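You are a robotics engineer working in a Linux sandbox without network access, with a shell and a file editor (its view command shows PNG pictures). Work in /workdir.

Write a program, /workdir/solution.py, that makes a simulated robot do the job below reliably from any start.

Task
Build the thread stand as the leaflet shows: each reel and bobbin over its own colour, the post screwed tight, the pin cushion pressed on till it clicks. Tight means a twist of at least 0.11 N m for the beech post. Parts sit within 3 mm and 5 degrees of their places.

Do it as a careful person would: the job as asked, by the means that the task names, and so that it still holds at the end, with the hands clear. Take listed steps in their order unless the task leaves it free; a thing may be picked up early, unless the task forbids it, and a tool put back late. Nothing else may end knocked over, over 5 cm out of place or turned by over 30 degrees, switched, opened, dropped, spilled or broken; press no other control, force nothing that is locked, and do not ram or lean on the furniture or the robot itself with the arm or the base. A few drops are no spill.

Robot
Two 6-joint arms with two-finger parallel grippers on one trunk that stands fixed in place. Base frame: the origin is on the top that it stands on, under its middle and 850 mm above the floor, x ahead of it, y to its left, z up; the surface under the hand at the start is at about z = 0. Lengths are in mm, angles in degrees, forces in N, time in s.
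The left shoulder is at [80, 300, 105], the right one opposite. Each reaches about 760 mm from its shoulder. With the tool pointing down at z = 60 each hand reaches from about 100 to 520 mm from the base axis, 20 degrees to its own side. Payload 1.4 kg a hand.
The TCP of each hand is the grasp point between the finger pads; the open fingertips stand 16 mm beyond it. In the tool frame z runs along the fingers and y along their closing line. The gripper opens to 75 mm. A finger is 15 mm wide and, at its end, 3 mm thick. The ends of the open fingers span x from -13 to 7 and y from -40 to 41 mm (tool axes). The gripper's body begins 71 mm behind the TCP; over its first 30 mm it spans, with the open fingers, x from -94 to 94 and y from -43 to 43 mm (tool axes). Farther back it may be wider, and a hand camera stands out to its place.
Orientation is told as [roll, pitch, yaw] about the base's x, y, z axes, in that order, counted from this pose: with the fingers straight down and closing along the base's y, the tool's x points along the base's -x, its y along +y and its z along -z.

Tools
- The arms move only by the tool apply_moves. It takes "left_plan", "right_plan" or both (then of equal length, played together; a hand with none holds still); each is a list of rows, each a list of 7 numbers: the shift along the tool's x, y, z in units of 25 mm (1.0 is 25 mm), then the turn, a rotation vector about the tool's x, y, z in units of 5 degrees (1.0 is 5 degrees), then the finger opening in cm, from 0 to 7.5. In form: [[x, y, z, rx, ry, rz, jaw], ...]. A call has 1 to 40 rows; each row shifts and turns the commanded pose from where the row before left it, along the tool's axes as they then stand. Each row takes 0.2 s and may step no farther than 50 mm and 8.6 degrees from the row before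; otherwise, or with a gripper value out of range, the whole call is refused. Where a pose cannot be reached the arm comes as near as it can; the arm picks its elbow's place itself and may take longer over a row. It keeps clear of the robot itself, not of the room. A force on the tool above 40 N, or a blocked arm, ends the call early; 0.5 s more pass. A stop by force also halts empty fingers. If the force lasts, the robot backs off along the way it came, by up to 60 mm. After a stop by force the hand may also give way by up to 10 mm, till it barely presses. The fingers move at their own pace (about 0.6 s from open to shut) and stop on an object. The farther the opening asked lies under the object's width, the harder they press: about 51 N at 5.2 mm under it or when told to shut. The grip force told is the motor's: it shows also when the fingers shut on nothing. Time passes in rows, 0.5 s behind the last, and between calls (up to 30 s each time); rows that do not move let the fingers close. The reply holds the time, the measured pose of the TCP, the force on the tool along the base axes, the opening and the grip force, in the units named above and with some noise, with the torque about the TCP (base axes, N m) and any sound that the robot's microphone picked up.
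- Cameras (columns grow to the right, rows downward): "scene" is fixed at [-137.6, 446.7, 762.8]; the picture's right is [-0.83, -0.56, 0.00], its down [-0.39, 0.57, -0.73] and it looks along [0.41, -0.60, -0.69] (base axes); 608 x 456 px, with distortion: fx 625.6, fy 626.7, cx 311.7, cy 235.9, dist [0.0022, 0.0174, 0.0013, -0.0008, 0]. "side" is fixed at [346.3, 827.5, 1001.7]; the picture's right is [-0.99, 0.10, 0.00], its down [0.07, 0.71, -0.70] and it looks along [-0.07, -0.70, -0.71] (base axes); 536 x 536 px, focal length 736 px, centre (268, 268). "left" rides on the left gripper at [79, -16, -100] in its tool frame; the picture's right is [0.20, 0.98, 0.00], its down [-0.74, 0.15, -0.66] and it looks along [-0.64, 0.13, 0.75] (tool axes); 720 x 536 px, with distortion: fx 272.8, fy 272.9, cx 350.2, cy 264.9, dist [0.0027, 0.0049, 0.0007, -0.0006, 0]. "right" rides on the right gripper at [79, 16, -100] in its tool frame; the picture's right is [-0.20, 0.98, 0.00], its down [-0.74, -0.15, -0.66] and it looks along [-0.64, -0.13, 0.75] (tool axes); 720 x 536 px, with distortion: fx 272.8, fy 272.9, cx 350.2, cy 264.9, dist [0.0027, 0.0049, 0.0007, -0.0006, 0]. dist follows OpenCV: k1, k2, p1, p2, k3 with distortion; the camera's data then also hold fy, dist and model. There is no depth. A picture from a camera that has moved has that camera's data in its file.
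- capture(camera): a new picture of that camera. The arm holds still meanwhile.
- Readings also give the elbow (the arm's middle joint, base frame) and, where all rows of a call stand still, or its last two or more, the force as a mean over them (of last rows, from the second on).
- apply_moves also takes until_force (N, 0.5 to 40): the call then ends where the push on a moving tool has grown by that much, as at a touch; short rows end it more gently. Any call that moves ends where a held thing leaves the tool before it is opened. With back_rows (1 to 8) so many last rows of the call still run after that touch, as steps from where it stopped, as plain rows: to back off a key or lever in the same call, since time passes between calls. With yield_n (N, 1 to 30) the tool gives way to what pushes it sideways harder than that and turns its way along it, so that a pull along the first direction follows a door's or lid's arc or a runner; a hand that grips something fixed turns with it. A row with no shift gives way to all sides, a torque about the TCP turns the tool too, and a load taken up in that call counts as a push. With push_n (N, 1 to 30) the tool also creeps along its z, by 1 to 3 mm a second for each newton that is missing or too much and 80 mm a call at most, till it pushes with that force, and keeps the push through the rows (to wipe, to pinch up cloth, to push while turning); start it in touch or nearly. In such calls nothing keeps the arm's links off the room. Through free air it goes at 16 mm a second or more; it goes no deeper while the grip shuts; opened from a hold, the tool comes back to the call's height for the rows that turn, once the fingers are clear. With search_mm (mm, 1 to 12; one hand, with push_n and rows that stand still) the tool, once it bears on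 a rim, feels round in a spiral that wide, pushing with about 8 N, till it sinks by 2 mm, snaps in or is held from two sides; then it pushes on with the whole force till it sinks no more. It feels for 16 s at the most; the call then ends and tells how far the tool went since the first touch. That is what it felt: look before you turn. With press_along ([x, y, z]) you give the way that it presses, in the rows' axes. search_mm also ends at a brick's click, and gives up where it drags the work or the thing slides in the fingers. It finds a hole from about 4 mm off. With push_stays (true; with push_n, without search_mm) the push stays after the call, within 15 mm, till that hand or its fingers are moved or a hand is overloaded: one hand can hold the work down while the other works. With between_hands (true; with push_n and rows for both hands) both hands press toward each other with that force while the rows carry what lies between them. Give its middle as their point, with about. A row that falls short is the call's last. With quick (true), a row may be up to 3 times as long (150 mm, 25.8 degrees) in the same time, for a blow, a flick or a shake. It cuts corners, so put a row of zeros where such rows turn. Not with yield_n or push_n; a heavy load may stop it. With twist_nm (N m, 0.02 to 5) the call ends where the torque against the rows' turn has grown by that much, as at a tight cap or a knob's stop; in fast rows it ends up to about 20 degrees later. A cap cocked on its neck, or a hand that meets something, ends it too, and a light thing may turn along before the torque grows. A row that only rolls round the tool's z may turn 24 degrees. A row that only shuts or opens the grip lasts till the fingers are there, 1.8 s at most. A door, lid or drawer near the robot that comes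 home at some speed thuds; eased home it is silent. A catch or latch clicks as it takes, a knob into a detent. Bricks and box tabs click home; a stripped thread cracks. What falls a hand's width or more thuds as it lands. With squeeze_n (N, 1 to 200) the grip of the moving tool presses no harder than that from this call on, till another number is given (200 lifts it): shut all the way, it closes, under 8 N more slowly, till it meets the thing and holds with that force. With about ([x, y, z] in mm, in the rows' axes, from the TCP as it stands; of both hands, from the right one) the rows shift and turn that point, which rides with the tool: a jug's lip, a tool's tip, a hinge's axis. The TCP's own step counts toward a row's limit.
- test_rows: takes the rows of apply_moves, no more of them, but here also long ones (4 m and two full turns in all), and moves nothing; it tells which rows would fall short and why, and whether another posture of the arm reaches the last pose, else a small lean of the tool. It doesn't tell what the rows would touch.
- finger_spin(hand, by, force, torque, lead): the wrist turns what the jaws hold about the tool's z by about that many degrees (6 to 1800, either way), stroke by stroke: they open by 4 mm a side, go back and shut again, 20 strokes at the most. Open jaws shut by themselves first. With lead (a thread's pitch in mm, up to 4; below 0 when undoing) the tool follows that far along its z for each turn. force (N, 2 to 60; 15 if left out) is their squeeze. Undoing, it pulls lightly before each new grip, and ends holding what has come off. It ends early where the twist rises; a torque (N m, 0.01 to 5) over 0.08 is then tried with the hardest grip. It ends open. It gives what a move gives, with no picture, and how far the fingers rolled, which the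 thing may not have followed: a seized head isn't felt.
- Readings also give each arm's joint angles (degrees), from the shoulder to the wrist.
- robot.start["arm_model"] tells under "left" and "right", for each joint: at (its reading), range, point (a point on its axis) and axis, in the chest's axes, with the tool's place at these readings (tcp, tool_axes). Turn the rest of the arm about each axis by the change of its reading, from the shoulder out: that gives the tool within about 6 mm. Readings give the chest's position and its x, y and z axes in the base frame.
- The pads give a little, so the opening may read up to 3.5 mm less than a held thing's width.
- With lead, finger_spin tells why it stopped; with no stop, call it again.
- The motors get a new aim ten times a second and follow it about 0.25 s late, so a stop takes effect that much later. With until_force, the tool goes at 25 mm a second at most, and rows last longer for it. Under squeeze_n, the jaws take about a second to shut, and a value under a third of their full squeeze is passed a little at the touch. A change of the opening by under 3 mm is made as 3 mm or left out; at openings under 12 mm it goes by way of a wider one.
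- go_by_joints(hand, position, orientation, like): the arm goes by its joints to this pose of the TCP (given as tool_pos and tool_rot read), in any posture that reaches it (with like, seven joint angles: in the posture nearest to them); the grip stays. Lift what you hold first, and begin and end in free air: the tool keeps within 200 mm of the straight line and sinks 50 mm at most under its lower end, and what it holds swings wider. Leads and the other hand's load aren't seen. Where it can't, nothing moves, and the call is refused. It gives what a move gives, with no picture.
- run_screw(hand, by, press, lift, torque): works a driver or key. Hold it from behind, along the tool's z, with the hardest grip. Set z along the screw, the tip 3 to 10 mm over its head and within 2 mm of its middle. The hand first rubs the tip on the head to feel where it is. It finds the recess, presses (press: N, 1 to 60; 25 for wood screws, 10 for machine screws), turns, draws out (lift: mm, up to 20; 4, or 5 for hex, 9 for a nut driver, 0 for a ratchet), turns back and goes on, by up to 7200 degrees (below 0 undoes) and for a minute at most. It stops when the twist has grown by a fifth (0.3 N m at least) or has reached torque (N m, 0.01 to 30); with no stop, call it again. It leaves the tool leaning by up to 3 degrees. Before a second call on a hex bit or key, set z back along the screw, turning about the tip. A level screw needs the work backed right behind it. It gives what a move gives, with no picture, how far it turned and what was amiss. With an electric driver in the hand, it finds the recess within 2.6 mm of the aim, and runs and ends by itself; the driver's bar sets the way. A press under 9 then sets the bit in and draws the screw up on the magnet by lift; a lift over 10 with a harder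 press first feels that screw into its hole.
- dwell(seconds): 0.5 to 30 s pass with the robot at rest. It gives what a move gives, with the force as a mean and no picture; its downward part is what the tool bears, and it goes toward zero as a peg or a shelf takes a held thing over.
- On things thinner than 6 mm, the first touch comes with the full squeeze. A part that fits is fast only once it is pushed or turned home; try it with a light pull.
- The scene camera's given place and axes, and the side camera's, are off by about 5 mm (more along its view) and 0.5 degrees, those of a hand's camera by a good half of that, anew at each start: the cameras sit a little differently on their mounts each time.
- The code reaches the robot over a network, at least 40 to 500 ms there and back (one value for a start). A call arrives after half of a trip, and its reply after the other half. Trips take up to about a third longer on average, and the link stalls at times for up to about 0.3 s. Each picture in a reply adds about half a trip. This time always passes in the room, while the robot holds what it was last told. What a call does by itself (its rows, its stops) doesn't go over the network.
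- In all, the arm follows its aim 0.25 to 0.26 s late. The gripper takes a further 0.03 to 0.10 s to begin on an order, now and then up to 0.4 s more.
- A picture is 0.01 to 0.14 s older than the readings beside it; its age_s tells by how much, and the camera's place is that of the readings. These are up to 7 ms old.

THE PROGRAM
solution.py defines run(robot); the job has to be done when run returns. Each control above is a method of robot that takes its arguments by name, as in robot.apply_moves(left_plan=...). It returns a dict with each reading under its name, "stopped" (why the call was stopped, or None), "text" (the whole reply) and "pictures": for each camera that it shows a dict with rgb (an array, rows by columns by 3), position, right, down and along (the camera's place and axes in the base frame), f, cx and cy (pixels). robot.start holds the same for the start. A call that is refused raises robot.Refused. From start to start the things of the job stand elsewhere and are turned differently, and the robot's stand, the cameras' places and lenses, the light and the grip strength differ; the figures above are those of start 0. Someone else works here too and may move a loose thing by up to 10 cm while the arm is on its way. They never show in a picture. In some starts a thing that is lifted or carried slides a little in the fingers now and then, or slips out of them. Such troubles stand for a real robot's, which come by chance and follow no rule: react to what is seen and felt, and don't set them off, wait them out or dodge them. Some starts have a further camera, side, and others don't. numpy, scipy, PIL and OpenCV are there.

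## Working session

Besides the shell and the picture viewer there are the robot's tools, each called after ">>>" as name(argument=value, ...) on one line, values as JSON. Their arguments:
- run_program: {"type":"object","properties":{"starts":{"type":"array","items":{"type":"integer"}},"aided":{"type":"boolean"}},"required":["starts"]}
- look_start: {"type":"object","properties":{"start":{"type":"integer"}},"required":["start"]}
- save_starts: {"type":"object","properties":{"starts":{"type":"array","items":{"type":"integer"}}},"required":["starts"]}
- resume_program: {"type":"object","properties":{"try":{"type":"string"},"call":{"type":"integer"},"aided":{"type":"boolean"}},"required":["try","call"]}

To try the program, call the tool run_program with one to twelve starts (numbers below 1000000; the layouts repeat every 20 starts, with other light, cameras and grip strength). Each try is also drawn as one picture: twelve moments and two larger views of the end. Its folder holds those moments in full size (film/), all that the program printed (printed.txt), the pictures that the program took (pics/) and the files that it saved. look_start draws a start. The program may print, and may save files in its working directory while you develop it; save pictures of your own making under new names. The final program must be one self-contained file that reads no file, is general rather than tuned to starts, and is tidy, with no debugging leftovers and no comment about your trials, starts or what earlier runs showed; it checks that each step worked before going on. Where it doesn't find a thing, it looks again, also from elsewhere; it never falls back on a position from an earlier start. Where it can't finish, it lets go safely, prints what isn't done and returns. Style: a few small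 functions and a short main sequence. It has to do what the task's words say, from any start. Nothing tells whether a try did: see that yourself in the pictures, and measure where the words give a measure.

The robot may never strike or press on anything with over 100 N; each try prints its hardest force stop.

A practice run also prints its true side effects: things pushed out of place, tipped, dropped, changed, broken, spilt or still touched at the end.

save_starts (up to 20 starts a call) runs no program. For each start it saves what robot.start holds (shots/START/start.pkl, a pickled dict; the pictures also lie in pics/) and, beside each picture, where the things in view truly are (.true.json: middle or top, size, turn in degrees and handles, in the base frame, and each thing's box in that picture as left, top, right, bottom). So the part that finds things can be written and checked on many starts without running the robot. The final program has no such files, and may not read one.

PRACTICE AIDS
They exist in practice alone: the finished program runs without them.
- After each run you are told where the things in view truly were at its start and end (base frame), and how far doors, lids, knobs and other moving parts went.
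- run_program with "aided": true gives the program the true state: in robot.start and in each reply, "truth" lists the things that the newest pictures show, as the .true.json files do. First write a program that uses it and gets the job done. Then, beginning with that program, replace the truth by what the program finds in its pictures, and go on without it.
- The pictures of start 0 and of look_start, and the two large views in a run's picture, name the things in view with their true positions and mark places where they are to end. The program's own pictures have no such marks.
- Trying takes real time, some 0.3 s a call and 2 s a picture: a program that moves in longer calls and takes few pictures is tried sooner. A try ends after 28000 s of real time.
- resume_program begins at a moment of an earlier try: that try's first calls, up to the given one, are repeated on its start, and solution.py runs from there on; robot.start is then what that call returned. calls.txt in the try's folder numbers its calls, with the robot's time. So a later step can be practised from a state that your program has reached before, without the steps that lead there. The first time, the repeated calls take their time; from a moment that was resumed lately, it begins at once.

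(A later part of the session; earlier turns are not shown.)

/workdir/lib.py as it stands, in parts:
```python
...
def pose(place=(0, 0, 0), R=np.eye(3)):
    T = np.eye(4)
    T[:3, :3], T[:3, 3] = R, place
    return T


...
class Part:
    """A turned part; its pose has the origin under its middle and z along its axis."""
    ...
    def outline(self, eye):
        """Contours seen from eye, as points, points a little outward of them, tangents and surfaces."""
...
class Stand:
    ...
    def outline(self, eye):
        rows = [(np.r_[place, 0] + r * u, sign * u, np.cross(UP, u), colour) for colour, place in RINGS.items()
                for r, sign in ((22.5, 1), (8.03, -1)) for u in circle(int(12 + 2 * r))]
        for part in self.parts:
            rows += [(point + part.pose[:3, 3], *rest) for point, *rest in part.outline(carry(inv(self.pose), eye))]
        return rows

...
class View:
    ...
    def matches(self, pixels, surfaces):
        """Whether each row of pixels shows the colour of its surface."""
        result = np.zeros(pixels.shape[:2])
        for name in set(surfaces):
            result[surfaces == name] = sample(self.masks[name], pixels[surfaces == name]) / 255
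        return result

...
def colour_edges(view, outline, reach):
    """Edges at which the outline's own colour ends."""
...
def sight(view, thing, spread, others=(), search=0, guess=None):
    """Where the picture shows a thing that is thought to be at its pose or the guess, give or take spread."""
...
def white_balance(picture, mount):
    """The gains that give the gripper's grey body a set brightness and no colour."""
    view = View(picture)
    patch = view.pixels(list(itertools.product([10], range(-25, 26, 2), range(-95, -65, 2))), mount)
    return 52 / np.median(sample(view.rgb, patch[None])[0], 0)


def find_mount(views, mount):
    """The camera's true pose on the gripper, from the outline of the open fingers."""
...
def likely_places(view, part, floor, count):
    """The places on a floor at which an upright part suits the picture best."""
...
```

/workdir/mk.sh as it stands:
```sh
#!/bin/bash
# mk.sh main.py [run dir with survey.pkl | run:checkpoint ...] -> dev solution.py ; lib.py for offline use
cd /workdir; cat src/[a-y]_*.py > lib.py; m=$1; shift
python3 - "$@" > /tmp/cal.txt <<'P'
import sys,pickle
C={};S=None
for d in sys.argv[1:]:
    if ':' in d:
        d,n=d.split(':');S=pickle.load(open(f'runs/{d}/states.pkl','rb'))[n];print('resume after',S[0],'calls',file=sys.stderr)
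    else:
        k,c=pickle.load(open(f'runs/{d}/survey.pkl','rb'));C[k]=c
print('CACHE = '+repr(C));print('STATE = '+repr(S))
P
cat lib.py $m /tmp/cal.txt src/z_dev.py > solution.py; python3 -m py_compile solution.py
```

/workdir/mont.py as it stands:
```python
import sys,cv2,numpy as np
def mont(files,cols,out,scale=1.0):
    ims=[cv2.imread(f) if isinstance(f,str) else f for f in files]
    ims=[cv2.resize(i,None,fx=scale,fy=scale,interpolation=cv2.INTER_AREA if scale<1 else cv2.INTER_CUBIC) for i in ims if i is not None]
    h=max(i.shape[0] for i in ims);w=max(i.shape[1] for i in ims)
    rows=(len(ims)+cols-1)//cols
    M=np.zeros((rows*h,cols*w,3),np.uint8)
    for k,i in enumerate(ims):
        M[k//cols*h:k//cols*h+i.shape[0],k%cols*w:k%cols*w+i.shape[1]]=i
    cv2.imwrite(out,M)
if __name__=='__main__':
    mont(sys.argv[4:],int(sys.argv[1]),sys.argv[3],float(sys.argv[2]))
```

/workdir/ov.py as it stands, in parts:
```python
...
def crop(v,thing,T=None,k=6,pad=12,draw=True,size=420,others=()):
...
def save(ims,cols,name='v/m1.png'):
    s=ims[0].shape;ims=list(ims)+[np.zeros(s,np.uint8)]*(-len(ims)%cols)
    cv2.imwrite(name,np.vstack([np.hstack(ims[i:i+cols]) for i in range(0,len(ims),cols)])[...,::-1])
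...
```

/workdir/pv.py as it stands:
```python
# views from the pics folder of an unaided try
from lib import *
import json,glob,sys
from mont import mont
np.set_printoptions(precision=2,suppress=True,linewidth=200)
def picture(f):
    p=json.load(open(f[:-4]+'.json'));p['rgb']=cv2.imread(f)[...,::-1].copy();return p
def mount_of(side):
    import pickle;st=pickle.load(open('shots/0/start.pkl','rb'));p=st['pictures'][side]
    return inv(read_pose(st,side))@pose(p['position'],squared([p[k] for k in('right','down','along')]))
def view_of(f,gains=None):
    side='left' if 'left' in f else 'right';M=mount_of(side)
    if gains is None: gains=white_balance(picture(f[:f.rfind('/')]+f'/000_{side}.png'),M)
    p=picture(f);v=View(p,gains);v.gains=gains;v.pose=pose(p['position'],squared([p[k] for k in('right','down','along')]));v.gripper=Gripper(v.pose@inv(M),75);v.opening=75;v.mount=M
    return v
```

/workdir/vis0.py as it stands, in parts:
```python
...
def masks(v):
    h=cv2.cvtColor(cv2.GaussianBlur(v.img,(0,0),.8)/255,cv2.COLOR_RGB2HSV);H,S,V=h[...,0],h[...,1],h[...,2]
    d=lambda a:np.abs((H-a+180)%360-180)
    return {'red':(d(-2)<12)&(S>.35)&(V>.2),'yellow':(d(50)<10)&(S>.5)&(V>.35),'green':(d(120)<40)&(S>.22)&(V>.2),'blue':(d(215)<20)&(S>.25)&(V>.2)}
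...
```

View /workdir/v/m1.png

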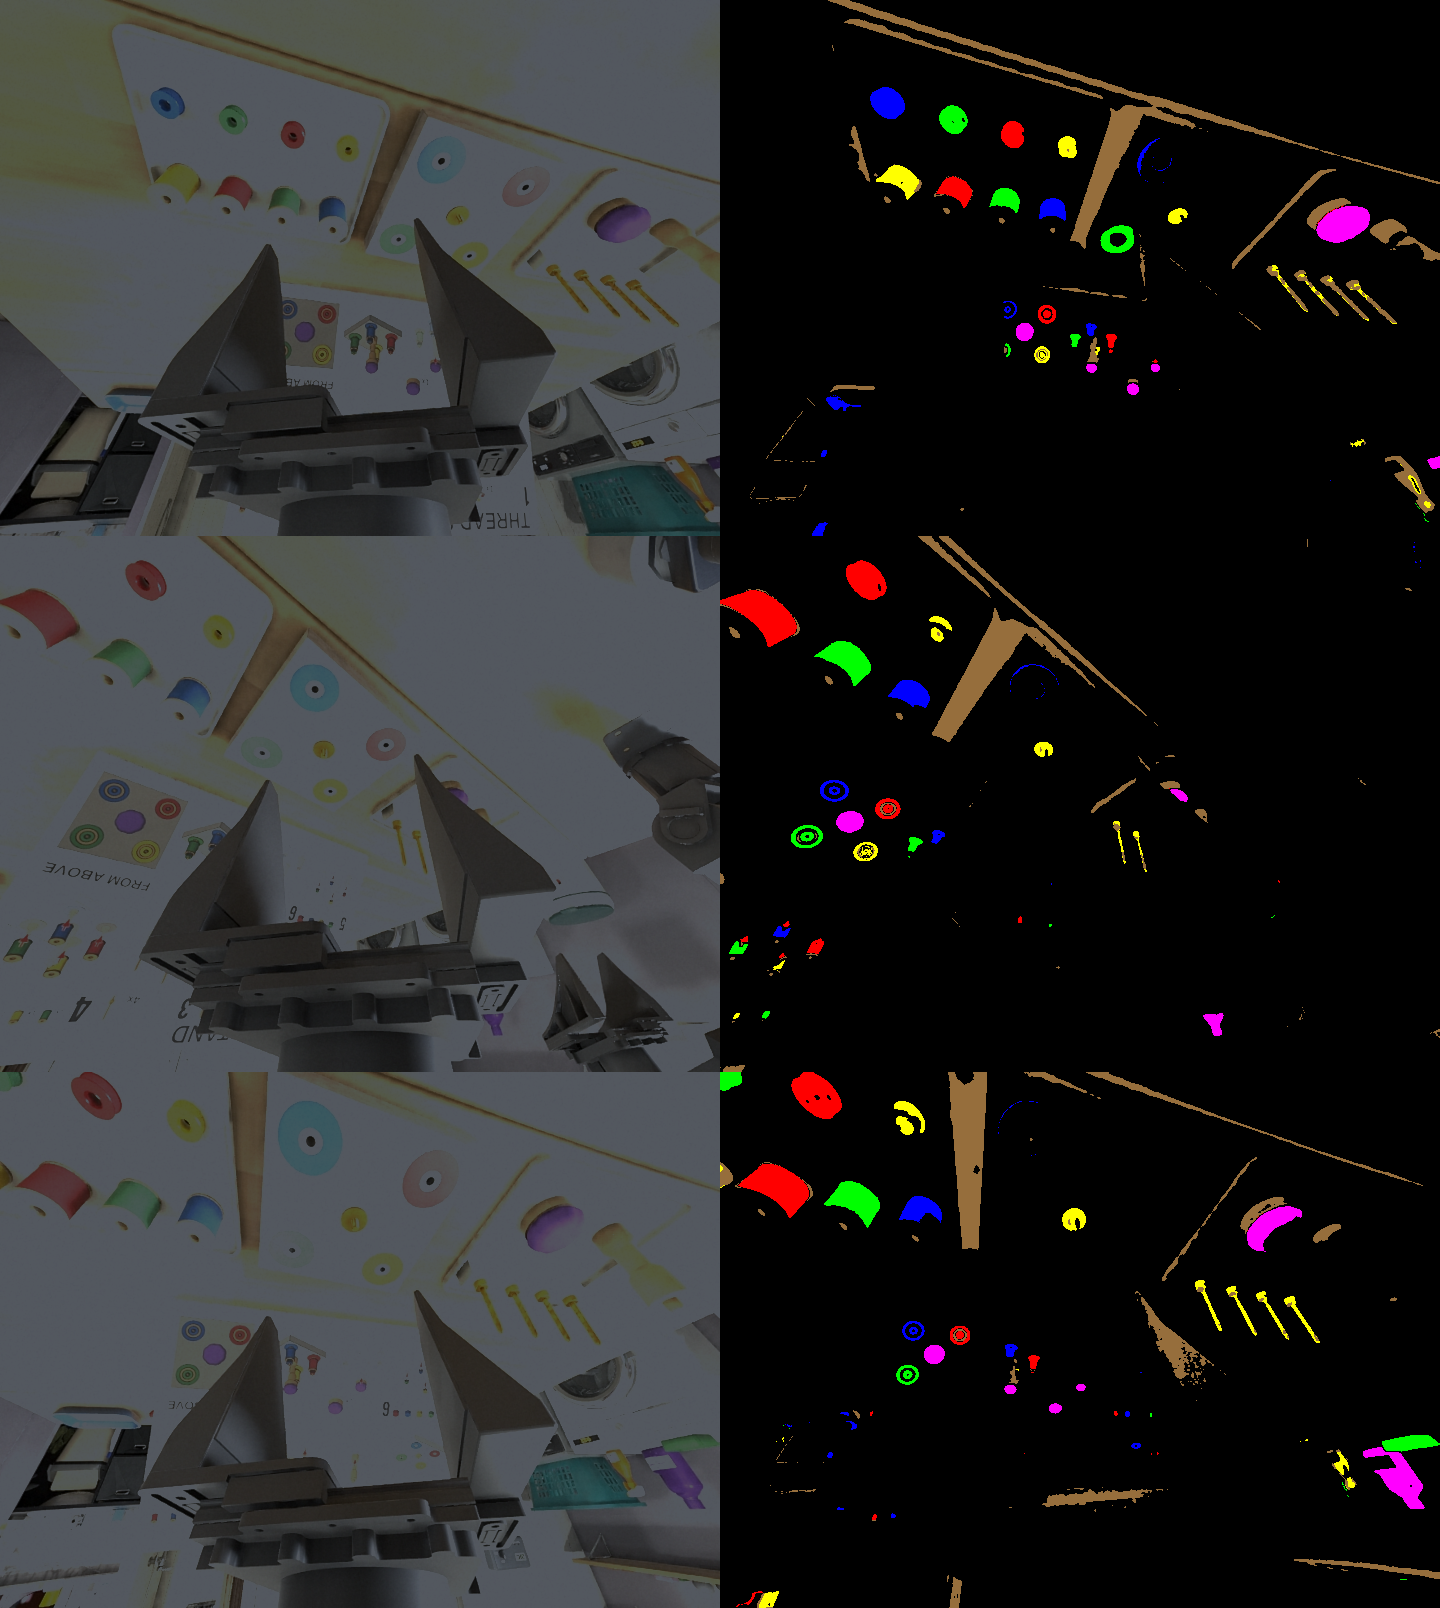

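```bash
cd /workdir && python3 mont.py 2 1.0 v/m1.png runs/033_start183/pics/000_right.png runs/033_start183/pics/000_left.png runs/033_start183/pics/011_right.png runs/033_start183/pics/015_right.png; cat > t21.py <<'P'
from pv import *
import os
for d in sys.argv[1:]:
    out=[]
    for side in('right','left'):
        f=f'{d}/pics/000_{side}.png'
        if not os.path.exists(f): continue
        p=picture(f);g=white_balance(p,mount_of(side));top=p['rgb'][:230]
        out.append(f"{side} body {(52/g).round().astype(int)} clip1 {(top.max(2)>=250).mean():.2f} clip3 {(top.min(2)>=245).mean():.2f}")
    print(d,*out)
P
python3 t21.py runs/033_* runs/031_* runs/030_* runs/029_* | cut -c1-150
```

```text
runs/033_start120 right body [63 60 59] clip1 0.04 clip3 0.00 left body [46 43 42] clip1 0.00 clip3 0.00
runs/033_start141 right body [55 53 48] clip1 0.00 clip3 0.00 left body [54 50 47] clip1 0.00 clip3 0.00
runs/033_start162 right body [53 48 44] clip1 0.00 clip3 0.00 left body [51 48 46] clip1 0.00 clip3 0.00
runs/033_start183 right body [158 150 138] clip1 0.95 clip3 0.66 left body [67 64 59] clip1 0.10 clip3 0.00
runs/033_start204 right body [57 53 48] clip1 0.00 clip3 0.00 left body [86 79 70] clip1 0.52 clip3 0.00
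runs/033_start225 right body [46 40 34] clip1 0.00 clip3 0.00 left body [59 51 42] clip1 0.36 clip3 0.00
runs/033_start246 right body [58 53 48] clip1 0.00 clip3 0.00 left body [61 56 51] clip1 0.00 clip3 0.00
runs/033_start267 right body [52 47 41] clip1 0.00 clip3 0.00 left body [50 47 41] clip1 0.00 clip3 0.00
runs/033_start288 right body [58 54 49] clip1 0.00 clip3 0.00 left body [58 52 41] clip1 0.09 clip3 0.00
runs/033_start309 right body [57 52 47] clip1 0.00 clip3 0.00 left body [67 61 55] clip1 0.30 clip3 0.00
runs/033_start330 right body [70 68 64] clip1 0.20 clip3 0.01 left body [46 43 39] clip1 0.00 clip3 0.00
runs/033_start351 right body [50 44 39] clip1 0.00 clip3 0.00 left body [43 39 34] clip1 0.00 clip3 0.00
runs/031_start102 right body [54 51 47] clip1 0.01 clip3 0.00 left body [58 54 50] clip1 0.21 clip3 0.00
runs/031_start15 right body [76 60 51] clip1 0.45 clip3 0.00 left body [65 63 60] clip1 0.34 clip3 0.00
runs/031_start18 right body [48 43 40] clip1 0.00 clip3 0.00 left body [50 44 40] clip1 0.29 clip3 0.00
runs/031_start19 right body [60 49 41] clip1 0.00 clip3 0.00 left body [54 48 42] clip1 0.00 clip3 0.00
runs/031_start40 right body [43 42 40] clip1 0.00 clip3 0.00 left body [47 43 38] clip1 0.00 clip3 0.00
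runs/031_start75 right body [54 46 40] clip1 0.00 clip3 0.00 left body [46 40 33] clip1 0.00 clip3 0.00
runs/031_start89 right body [66 63 58] clip1 0.04 clip3 0.00 left body [65 59 54] clip1 0.00 clip3 0.00
runs/031_start91 right body [49 48 46] clip1 0.00 clip3 0.00 left body [58 52 47] clip1 0.15 clip3 0.00
runs/030_start13 right body [67 61 55] clip1 0.11 clip3 0.00 left body [57 52 48] clip1 0.00 clip3 0.00
runs/030_start14 right body [47 43 40] clip1 0.00 clip3 0.00 left body [45 40 36] clip1 0.00 clip3 0.00
runs/030_start15 right body [76 60 51] clip1 0.45 clip3 0.00 left body [65 63 60] clip1 0.34 clip3 0.00
runs/030_start16 right body [53 48 43] clip1 0.00 clip3 0.00 left body [56 52 48] clip1 0.09 clip3 0.00
runs/030_start18 right body [48 43 40] clip1 0.00 clip3 0.00 left body [50 44 40] clip1 0.29 clip3 0.00
runs/030_start19 right body [60 49 41] clip1 0.00 clip3 0.00 left body [54 48 42] clip1 0.00 clip3 0.00
runs/030_start26 right body [61 58 51] clip1 0.01 clip3 0.00 left body [70 65 56] clip1 0.33 clip3 0.00
runs/030_start37 right body [60 54 49] clip1 0.00 clip3 0.00 left body [52 45 41] clip1 0.00 clip3 0.00
runs/030_start40 right body [43 42 40] clip1 0.00 clip3 0.00 left body [47 43 38] clip1 0.00 clip3 0.00
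runs/030_start43 right body [44 37 30] clip1 0.00 clip3 0.00 left body [53 47 40] clip1 0.20 clip3 0.00
runs/030_start52 right body [56 53 49] clip1 0.00 clip3 0.00 left body [70 68 65] clip1 0.44 clip3 0.00
runs/030_start66 right body [71 65 61] clip1 0.39 clip3 0.01 left body [57 53 48] clip1 0.00 clip3 0.00
runs/029_start1 right body [56 51 44] clip1 0.00 clip3 0.00 left body [62 51 43] clip1 0.15 clip3 0.00
runs/029_start10 right body [50 42 36] clip1 0.00 clip3 0.00 left body [54 45 37] clip1 0.26 clip3 0.00
runs/029_start11 right body [44 38 31] clip1 0.00 clip3 0.00 left body [45 39 35] clip1 0.00 clip3 0.00
runs/029_start12 right body [66 59 53] clip1 0.00 clip3 0.00 left body [54 47 41] clip1 0.00 clip3 0.00
runs/029_start2 right body [58 50 46] clip1 0.06 clip3 0.00 left body [60 54 50] clip1 0.23 clip3 0.00
runs/029_start24 right body [57 54 50] clip1 0.00 clip3 0.00 left body [73 71 70] clip1 0.00 clip3 0.00
runs/029_start3 right body [56 51 46] clip1 0.00 clip3 0.00 left body [58 52 46] clip1 0.00 clip3 0.00
runs/029_start5 right body [54 47 40] clip1 0.00 clip3 0.00 left body [55 48 41] clip1 0.00 clip3 0.00
runs/029_start6 right body [67 64 61] clip1 0.19 clip3 0.00 left body [52 45 41] clip1 0.00 clip3 0.00
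runs/029_start7 right body [49 48 45] clip1 0.00 clip3 0.00 left body [54 50 45] clip1 0.00 clip3 0.00
runs/029_start8 right body [75 68 63] clip1 0.43 clip3 0.00 left body [70 65 59] clip1 0.42 clip3 0.00
runs/029_start9 right body [57 51 46] clip1 0.00 clip3 0.00 left body [65 59 54] clip1 0.47 clip3 0.00[ WARN:0@0.037] global loadsave.cpp:275 findDecoder imread_('runs/033_start183/pics/011_right.png'): can't open/read file: check file path/integrity
[ WARN:0@0.037] global loadsave.cpp:275 findDecoder imread_('runs/033_start183/pics/015_right.png'): can't open/read file: check file path/integrity
```

View /workdir/v/m1.png

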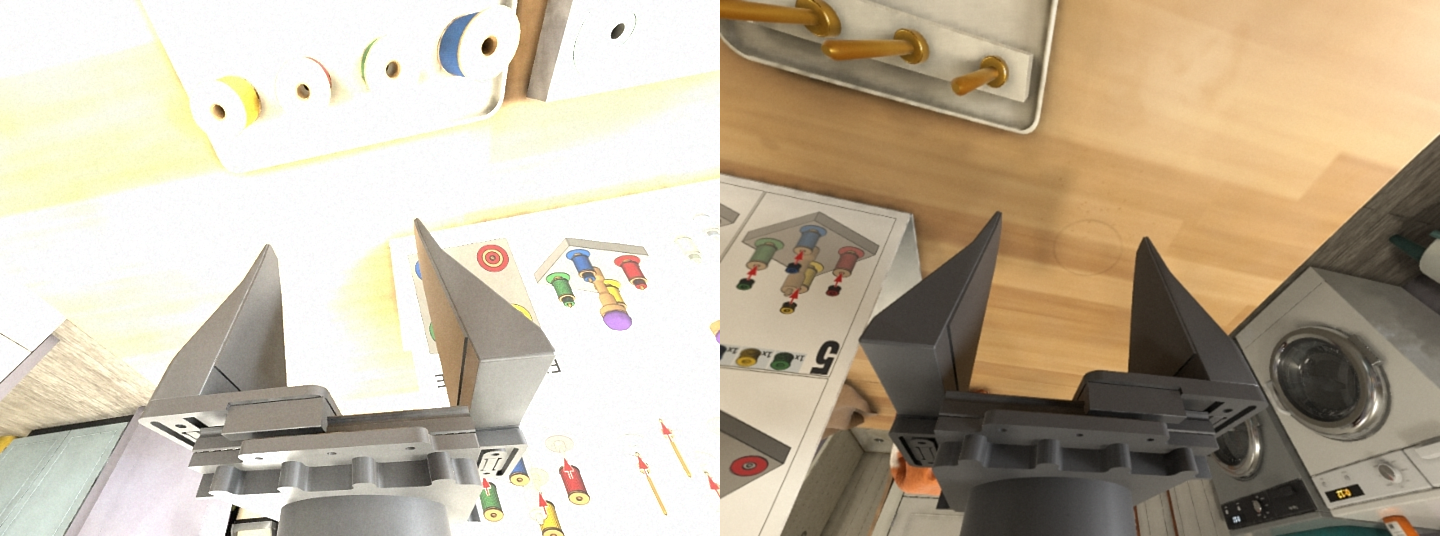

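```bash
cd /workdir && df -h . | tail -1; ls runs/033_start288/pics | grep png | tail -70 | tr '\n' ' '; echo; ls runs/033_start204/pics | grep png | tail -90 | tr '\n' ' '; tail -3 runs/033_start204/calls.txt
```

```text
/dev/vda        252G   11G   72G  13% /
631_right.png 637_right.png 641_right.png 648_right.png 653_right.png 669_right.png 672_right.png 675_right.png 678_right.png 684_right.png 688_right.png 692_right.png 706_right.png 709_right.png 712_right.png 715_right.png 720_right.png 723_right.png 729_right.png 743_right.png 746_right.png 749_right.png 754_right.png 756_right.png 758_right.png 760_right.png 762_right.png 765_left.png 767_left.png 769_left.png 771_left.png 773_left.png 776_right.png 781_right.png 786_right.png 788_right.png 790_right.png 792_right.png 794_right.png 797_left.png 799_left.png 801_left.png 803_left.png 805_left.png 808_right.png 812_right.png 818_right.png 820_right.png 822_right.png 824_right.png 826_right.png 829_left.png 831_left.png 833_left.png 835_left.png 837_left.png 840_right.png 844_right.png 849_right.png 851_right.png 853_right.png 855_right.png 857_right.png 861_left.png 863_left.png 865_left.png 867_left.png 869_left.png 872_right.png 876_right.png 
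145_right.png 152_right.png 159_right.png 162_right.png 165_right.png 171_right.png 173_right.png 178_right.png 182_right.png 184_right.png 191_right.png 194_right.png 197_right.png 203_right.png 206_right.png 216_right.png 218_right.png 224_right.png 228_right.png 231_right.png 237_right.png 240_right.png 250_right.png 253_right.png 255_right.png 271_right.png 273_right.png 279_right.png 283_right.png 286_right.png 292_right.png 294_right.png 299_right.png 303_right.png 306_right.png 312_right.png 314_right.png 322_right.png 324_right.png 328_right.png 338_right.png 340_right.png 356_right.png 362_right.png 364_right.png 384_right.png 390_right.png 392_right.png 394_right.png 396_right.png 398_right.png 401_left.png 403_left.png 405_left.png 407_left.png 410_left.png 413_right.png 419_right.png 422_right.png 424_right.png 426_right.png 428_right.png 431_left.png 433_left.png 435_left.png 437_left.png 439_left.png 443_right.png 448_right.png 450_right.png 452_right.png 454_right.png 456_right.png 459_left.png 461_left.png 463_left.png 465_left.png 468_left.png 471_right.png 476_right.png 478_right.png 480_right.png 482_right.png 484_right.png 487_left.png 490_left.png 492_left.png 494_left.png 496_left.png 499_right.png 458 1018.4 s apply_moves
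459 1026.7 s apply_moves
460 1028.0 s apply_moves
```

>>> save_starts(starts=[1000,1001,1002,1003,1004,1005,1006,1007,1008,1009,1010,1011,1012,1013,1014,1015,1016,1017,1018,1019])

```text
shots/1000: start.pkl, pics/000_scene.true.json, pics/000_right.true.json, pics/000_left.true.json, pics/000_side.true.json
shots/1001: start.pkl, pics/000_scene.true.json, pics/000_right.true.json, pics/000_left.true.json, pics/000_side.true.json
shots/1002: start.pkl, pics/000_scene.true.json, pics/000_right.true.json, pics/000_left.true.json, pics/000_side.true.json
shots/1003: start.pkl, pics/000_scene.true.json, pics/000_right.true.json, pics/000_left.true.json, pics/000_side.true.json
shots/1004: start.pkl, pics/000_scene.true.json, pics/000_right.true.json, pics/000_left.true.json, pics/000_side.true.json
shots/1005: start.pkl, pics/000_scene.true.json, pics/000_right.true.json, pics/000_left.true.json, pics/000_side.true.json
shots/1006: start.pkl, pics/000_scene.true.json, pics/000_right.true.json, pics/000_left.true.json, pics/000_side.true.json
shots/1007: start.pkl, pics/000_scene.true.json, pics/000_right.true.json, pics/000_left.true.json, pics/000_side.true.json
shots/1008: start.pkl, pics/000_scene.true.json, pics/000_right.true.json, pics/000_left.true.json, pics/000_side.true.json
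shots/1009: start.pkl, pics/000_scene.true.json, pics/000_right.true.json, pics/000_left.true.json, pics/000_side.true.json
shots/1010: start.pkl, pics/000_scene.true.json, pics/000_right.true.json, pics/000_left.true.json, pics/000_side.true.json
shots/1011: start.pkl, pics/000_scene.true.json, pics/000_right.true.json, pics/000_left.true.json, pics/000_side.true.json
shots/1012: start.pkl, pics/000_scene.true.json, pics/000_right.true.json, pics/000_left.true.json, pics/000_side.true.json
shots/1013: start.pkl, pics/000_scene.true.json, pics/000_right.true.json, pics/000_left.true.json, pics/000_side.true.json
shots/1014: start.pkl, pics/000_scene.true.json, pics/000_right.true.json, pics/000_left.true.json, pics/000_side.true.json
shots/1015: start.pkl, pics/000_scene.true.json, pics/000_right.true.json, pics/000_left.true.json, pics/000_side.true.json
shots/1016: start.pkl, pics/000_scene.true.json, pics/000_right.true.json, pics/000_left.true.json, pics/000_side.true.json
shots/1017: start.pkl, pics/000_scene.true.json, pics/000_right.true.json, pics/000_left.true.json, pics/000_side.true.json
shots/1018: start.pkl, pics/000_scene.true.json, pics/000_right.true.json, pics/000_left.true.json, pics/000_side.true.json
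shots/1019: start.pkl, pics/000_scene.true.json, pics/000_right.true.json, pics/000_left.true.json, pics/000_side.true.json
```

```bash
cd /workdir && python3 t21.py shots/10?? | cut -c1-150; R=runs/033_start288/pics; python3 mont.py 3 0.85 v/m1.png $R/743_right.png $R/746_right.png $R/749_right.png $R/776_right.png $R/781_right.png $R/767_left.png;  R=runs/033_start204/pics; python3 mont.py 3 0.85 v/m2.png $R/314_right.png $R/322_right.png $R/324_right.png $R/328_right.png $R/338_right.png $R/340_right.png $R/356_right.png $R/362_right.png $R/364_right.png $R/384_right.png $R/413_right.png $R/419_right.png
```

```text
shots/1000 right body [45 41 37] clip1 0.00 clip3 0.00 left body [52 46 39] clip1 0.00 clip3 0.00
shots/1001 right body [68 62 56] clip1 0.02 clip3 0.00 left body [77 69 65] clip1 0.27 clip3 0.00
shots/1002 right body [42 39 37] clip1 0.00 clip3 0.00 left body [44 43 42] clip1 0.00 clip3 0.00
shots/1003 right body [66 58 52] clip1 0.00 clip3 0.00 left body [73 63 54] clip1 0.15 clip3 0.00
shots/1004 right body [57 55 55] clip1 0.05 clip3 0.00 left body [50 47 46] clip1 0.01 clip3 0.00
shots/1005 right body [58 56 53] clip1 0.00 clip3 0.00 left body [51 45 42] clip1 0.00 clip3 0.00
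shots/1006 right body [74 62 54] clip1 0.42 clip3 0.00 left body [63 54 46] clip1 0.45 clip3 0.00
shots/1007 right body [52 48 44] clip1 0.00 clip3 0.00 left body [57 53 48] clip1 0.00 clip3 0.00
shots/1008 right body [51 47 43] clip1 0.00 clip3 0.00 left body [53 48 45] clip1 0.00 clip3 0.00
shots/1009 right body [57 52 45] clip1 0.00 clip3 0.00 left body [51 47 40] clip1 0.00 clip3 0.00
shots/1010 right body [45 40 37] clip1 0.00 clip3 0.00 left body [57 56 52] clip1 0.00 clip3 0.00
shots/1011 right body [63 55 49] clip1 0.13 clip3 0.00 left body [64 57 50] clip1 0.00 clip3 0.00
shots/1012 right body [71 68 61] clip1 0.03 clip3 0.00 left body [75 71 65] clip1 0.49 clip3 0.00
shots/1013 right body [73 62 52] clip1 0.36 clip3 0.00 left body [61 53 45] clip1 0.00 clip3 0.00
shots/1014 right body [53 47 42] clip1 0.00 clip3 0.00 left body [48 44 40] clip1 0.00 clip3 0.00
shots/1015 right body [52 46 41] clip1 0.00 clip3 0.00 left body [54 49 43] clip1 0.00 clip3 0.00
shots/1016 right body [53 48 41] clip1 0.00 clip3 0.00 left body [49 43 37] clip1 0.00 clip3 0.00
shots/1017 right body [61 52 45] clip1 0.00 clip3 0.00 left body [63 59 51] clip1 0.00 clip3 0.00
shots/1018 right body [56 52 49] clip1 0.00 clip3 0.00 left body [54 51 47] clip1 0.00 clip3 0.00
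shots/1019 right body [54 52 46] clip1 0.00 clip3 0.00 left body [56 49 42] clip1 0.46 clip3 0.00
```

View /workdir/v/m1.png

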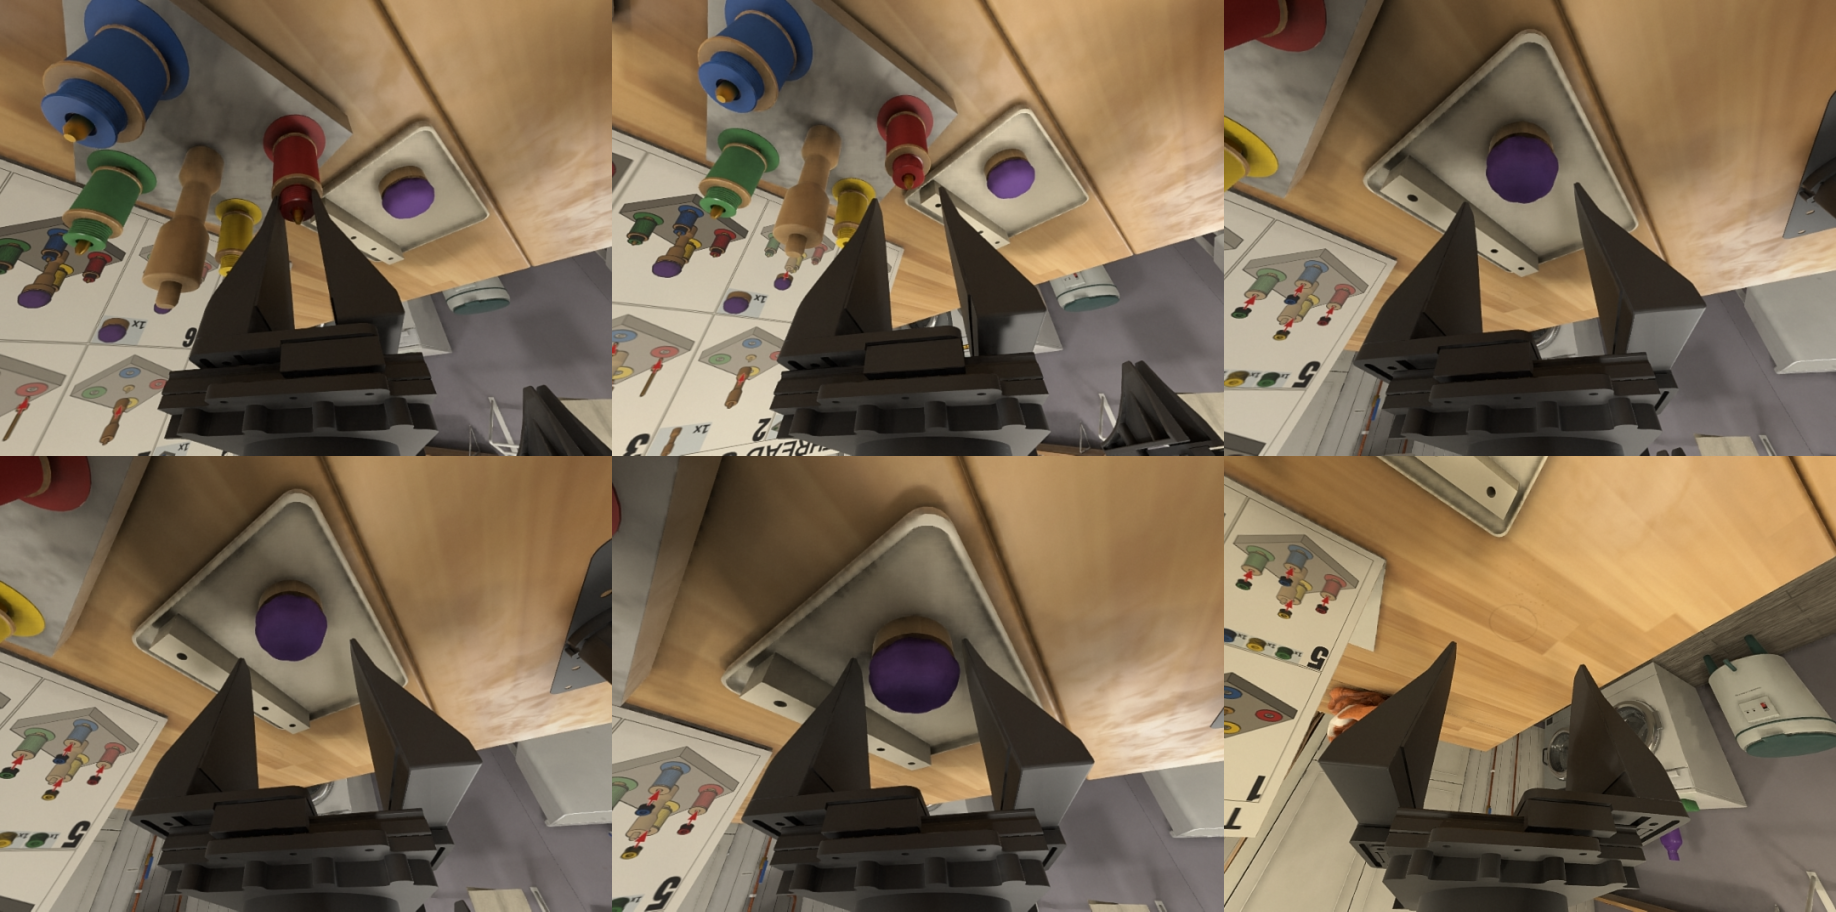

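View /workdir/v/m2.png

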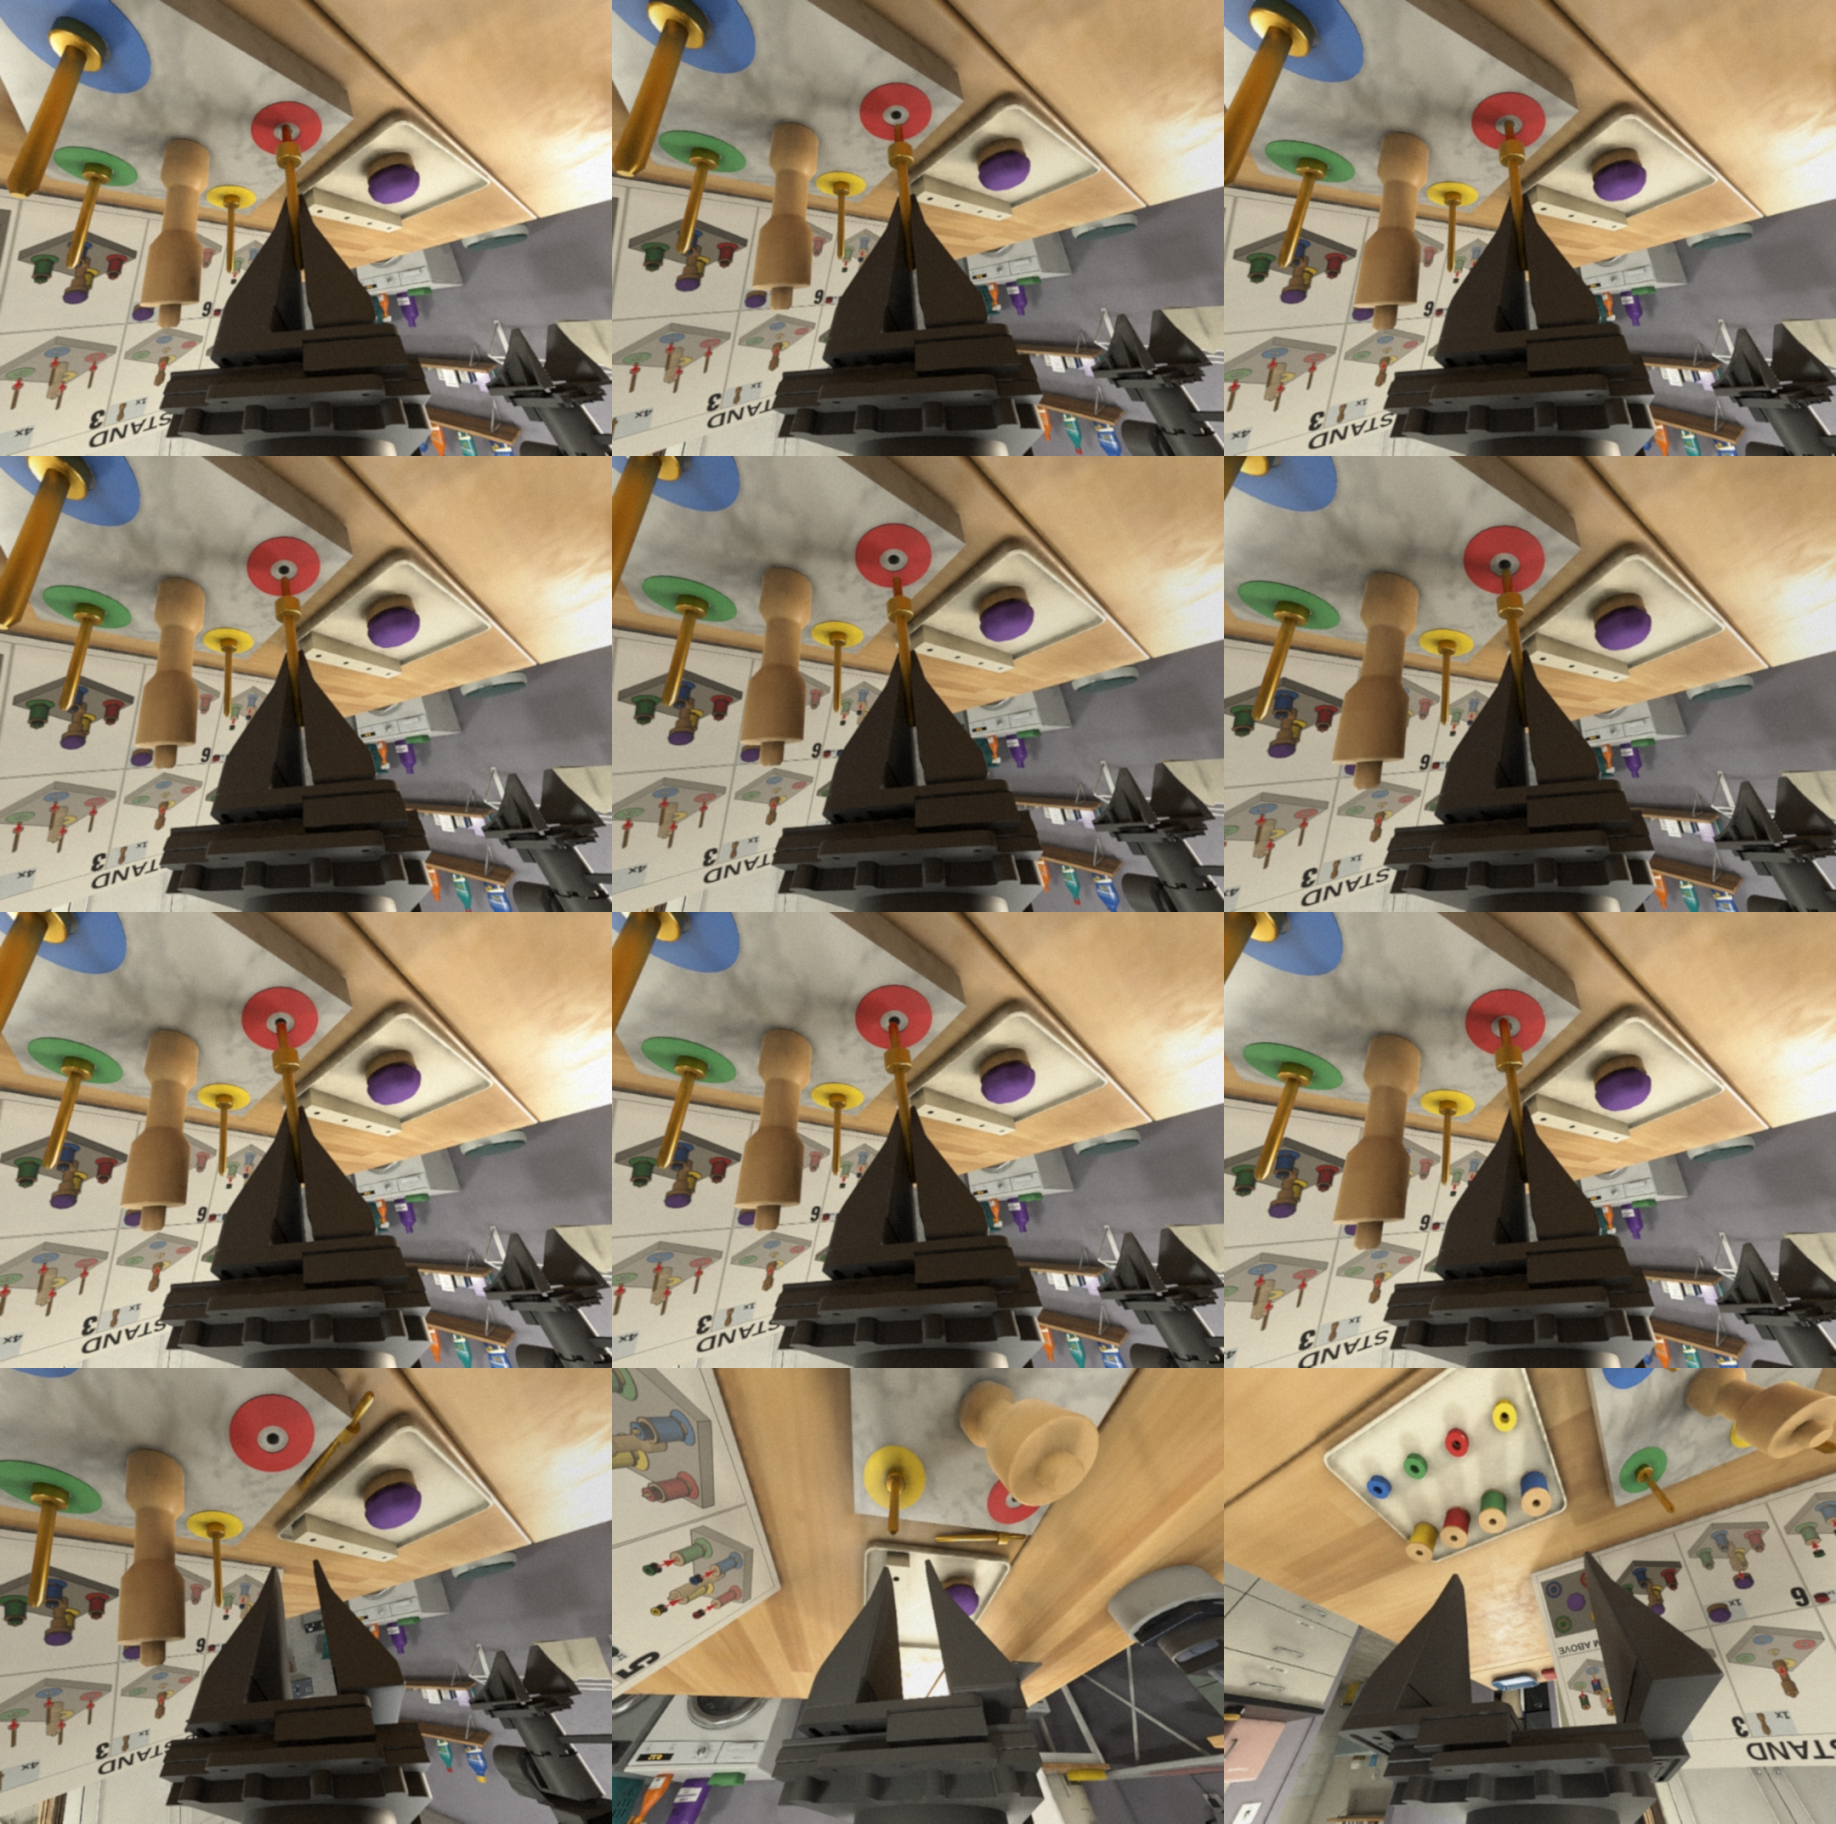

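```bash
cd /workdir && cat > t22.py <<'P'
from pv import *
from ov import crop,save
R='runs/033_start288/pics/'
V=[view_of(f) for f in sorted(glob.glob(R+'*_right.png'))[1:6]]
M=find_mount(V,V[0].mount);print(V[0].gains)
ims=[]
for n in (749,776,781,808,812,840,844,872,876):
    v=view_of(R+f'{n}_right.png');v.pose=v.gripper.pose@M;v.gripper.opening=62.4
    p=Part('cushion','purple')
    c=[sight(v,Part('cushion','purple',pose(q)),[6,6,3,1,1,.01]) for q in likely_places(v,p,4,1)]
    s=c[0];p.pose=s.pose;s2=sight(v,p,[2,2,1,.5,.5,.01],search=12)
    o=v.outline(p,[]);off,cl=colour_edges(v,o,1.5);own=v.matches((o.pixels-2*o.normals)[:,None],o.surfaces)[:,0]
    print(n,s.pose[:3,3],round(s.score,2),round(s2.score,2),s.count,[(k,(o.surfaces==k).sum(),own[o.surfaces==k].mean().round(2),cl[o.surfaces==k].mean().round(2),(np.abs(off[o.surfaces==k])<1.2).mean().round(2)) for k in set(o.surfaces)])
    if len(ims)<8:
        v.rgb=v.rgb*1.8;ims.append(crop(v,p,size=440));v.rgb=np.dstack([v.masks['wood'],v.masks['wood']//2,v.masks['purple']]).astype('f');ims.append(crop(v,p,size=440))
save(ims,4)
P
python3 t22.py; ./mk.sh x0.py
```

```text
[0.89 0.96 1.06]
749 [258.46 152.58   4.39] 0.32 0.36 117 [(np.str_('wood'), np.int64(45), np.float64(0.79), np.float64(0.43), np.float64(0.78)), (np.str_('purple'), np.int64(73), np.float64(0.99), np.float64(0.47), np.float64(0.45))]
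776 [258.61 153.85   4.4 ] 0.35 0.36 116 [(np.str_('wood'), np.int64(46), np.float64(0.69), np.float64(0.37), np.float64(0.63)), (np.str_('purple'), np.int64(70), np.float64(1.0), np.float64(0.42), np.float64(0.6))]
781 [258.34 151.07   5.5 ] 0.32 0.32 123 [(np.str_('wood'), np.int64(53), np.float64(0.87), np.float64(0.39), np.float64(0.75)), (np.str_('purple'), np.int64(69), np.float64(0.94), np.float64(0.32), np.float64(0.77))]
808 [259.94 151.69   4.21] 0.35 0.35 114 [(np.str_('wood'), np.int64(45), np.float64(0.81), np.float64(0.4), np.float64(0.73)), (np.str_('purple'), np.int64(69), np.float64(1.0), np.float64(0.49), np.float64(0.46))]
812 [259.19 149.35   5.83] 0.37 0.36 121 [(np.str_('wood'), np.int64(53), np.float64(0.86), np.float64(0.44), np.float64(0.79)), (np.str_('purple'), np.int64(68), np.float64(0.97), np.float64(0.32), np.float64(0.63))]
840 [260.56 151.54   4.3 ] 0.3 0.3 114 [(np.str_('wood'), np.int64(45), np.float64(0.78), np.float64(0.36), np.float64(0.69)), (np.str_('purple'), np.int64(69), np.float64(1.0), np.float64(0.53), np.float64(0.62))]
844 [260.01 150.94   5.25] 0.32 0.31 121 [(np.str_('wood'), np.int64(53), np.float64(0.85), np.float64(0.38), np.float64(0.74)), (np.str_('purple'), np.int64(68), np.float64(0.97), np.float64(0.3), np.float64(0.68))]
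872 [259.03 151.92   4.61] 0.31 0.32 114 [(np.str_('wood'), np.int64(45), np.float64(0.83), np.float64(0.38), np.float64(0.82)), (np.str_('purple'), np.int64(69), np.float64(0.97), np.float64(0.52), np.float64(0.48))]
876 [260.66 151.33   4.46] 0.29 0.28 122 [(np.str_('wood'), np.int64(53), np.float64(0.84), np.float64(0.33), np.float64(0.7)), (np.str_('purple'), np.int64(69), np.float64(0.97), np.float64(0.32), np.float64(0.67))]
```

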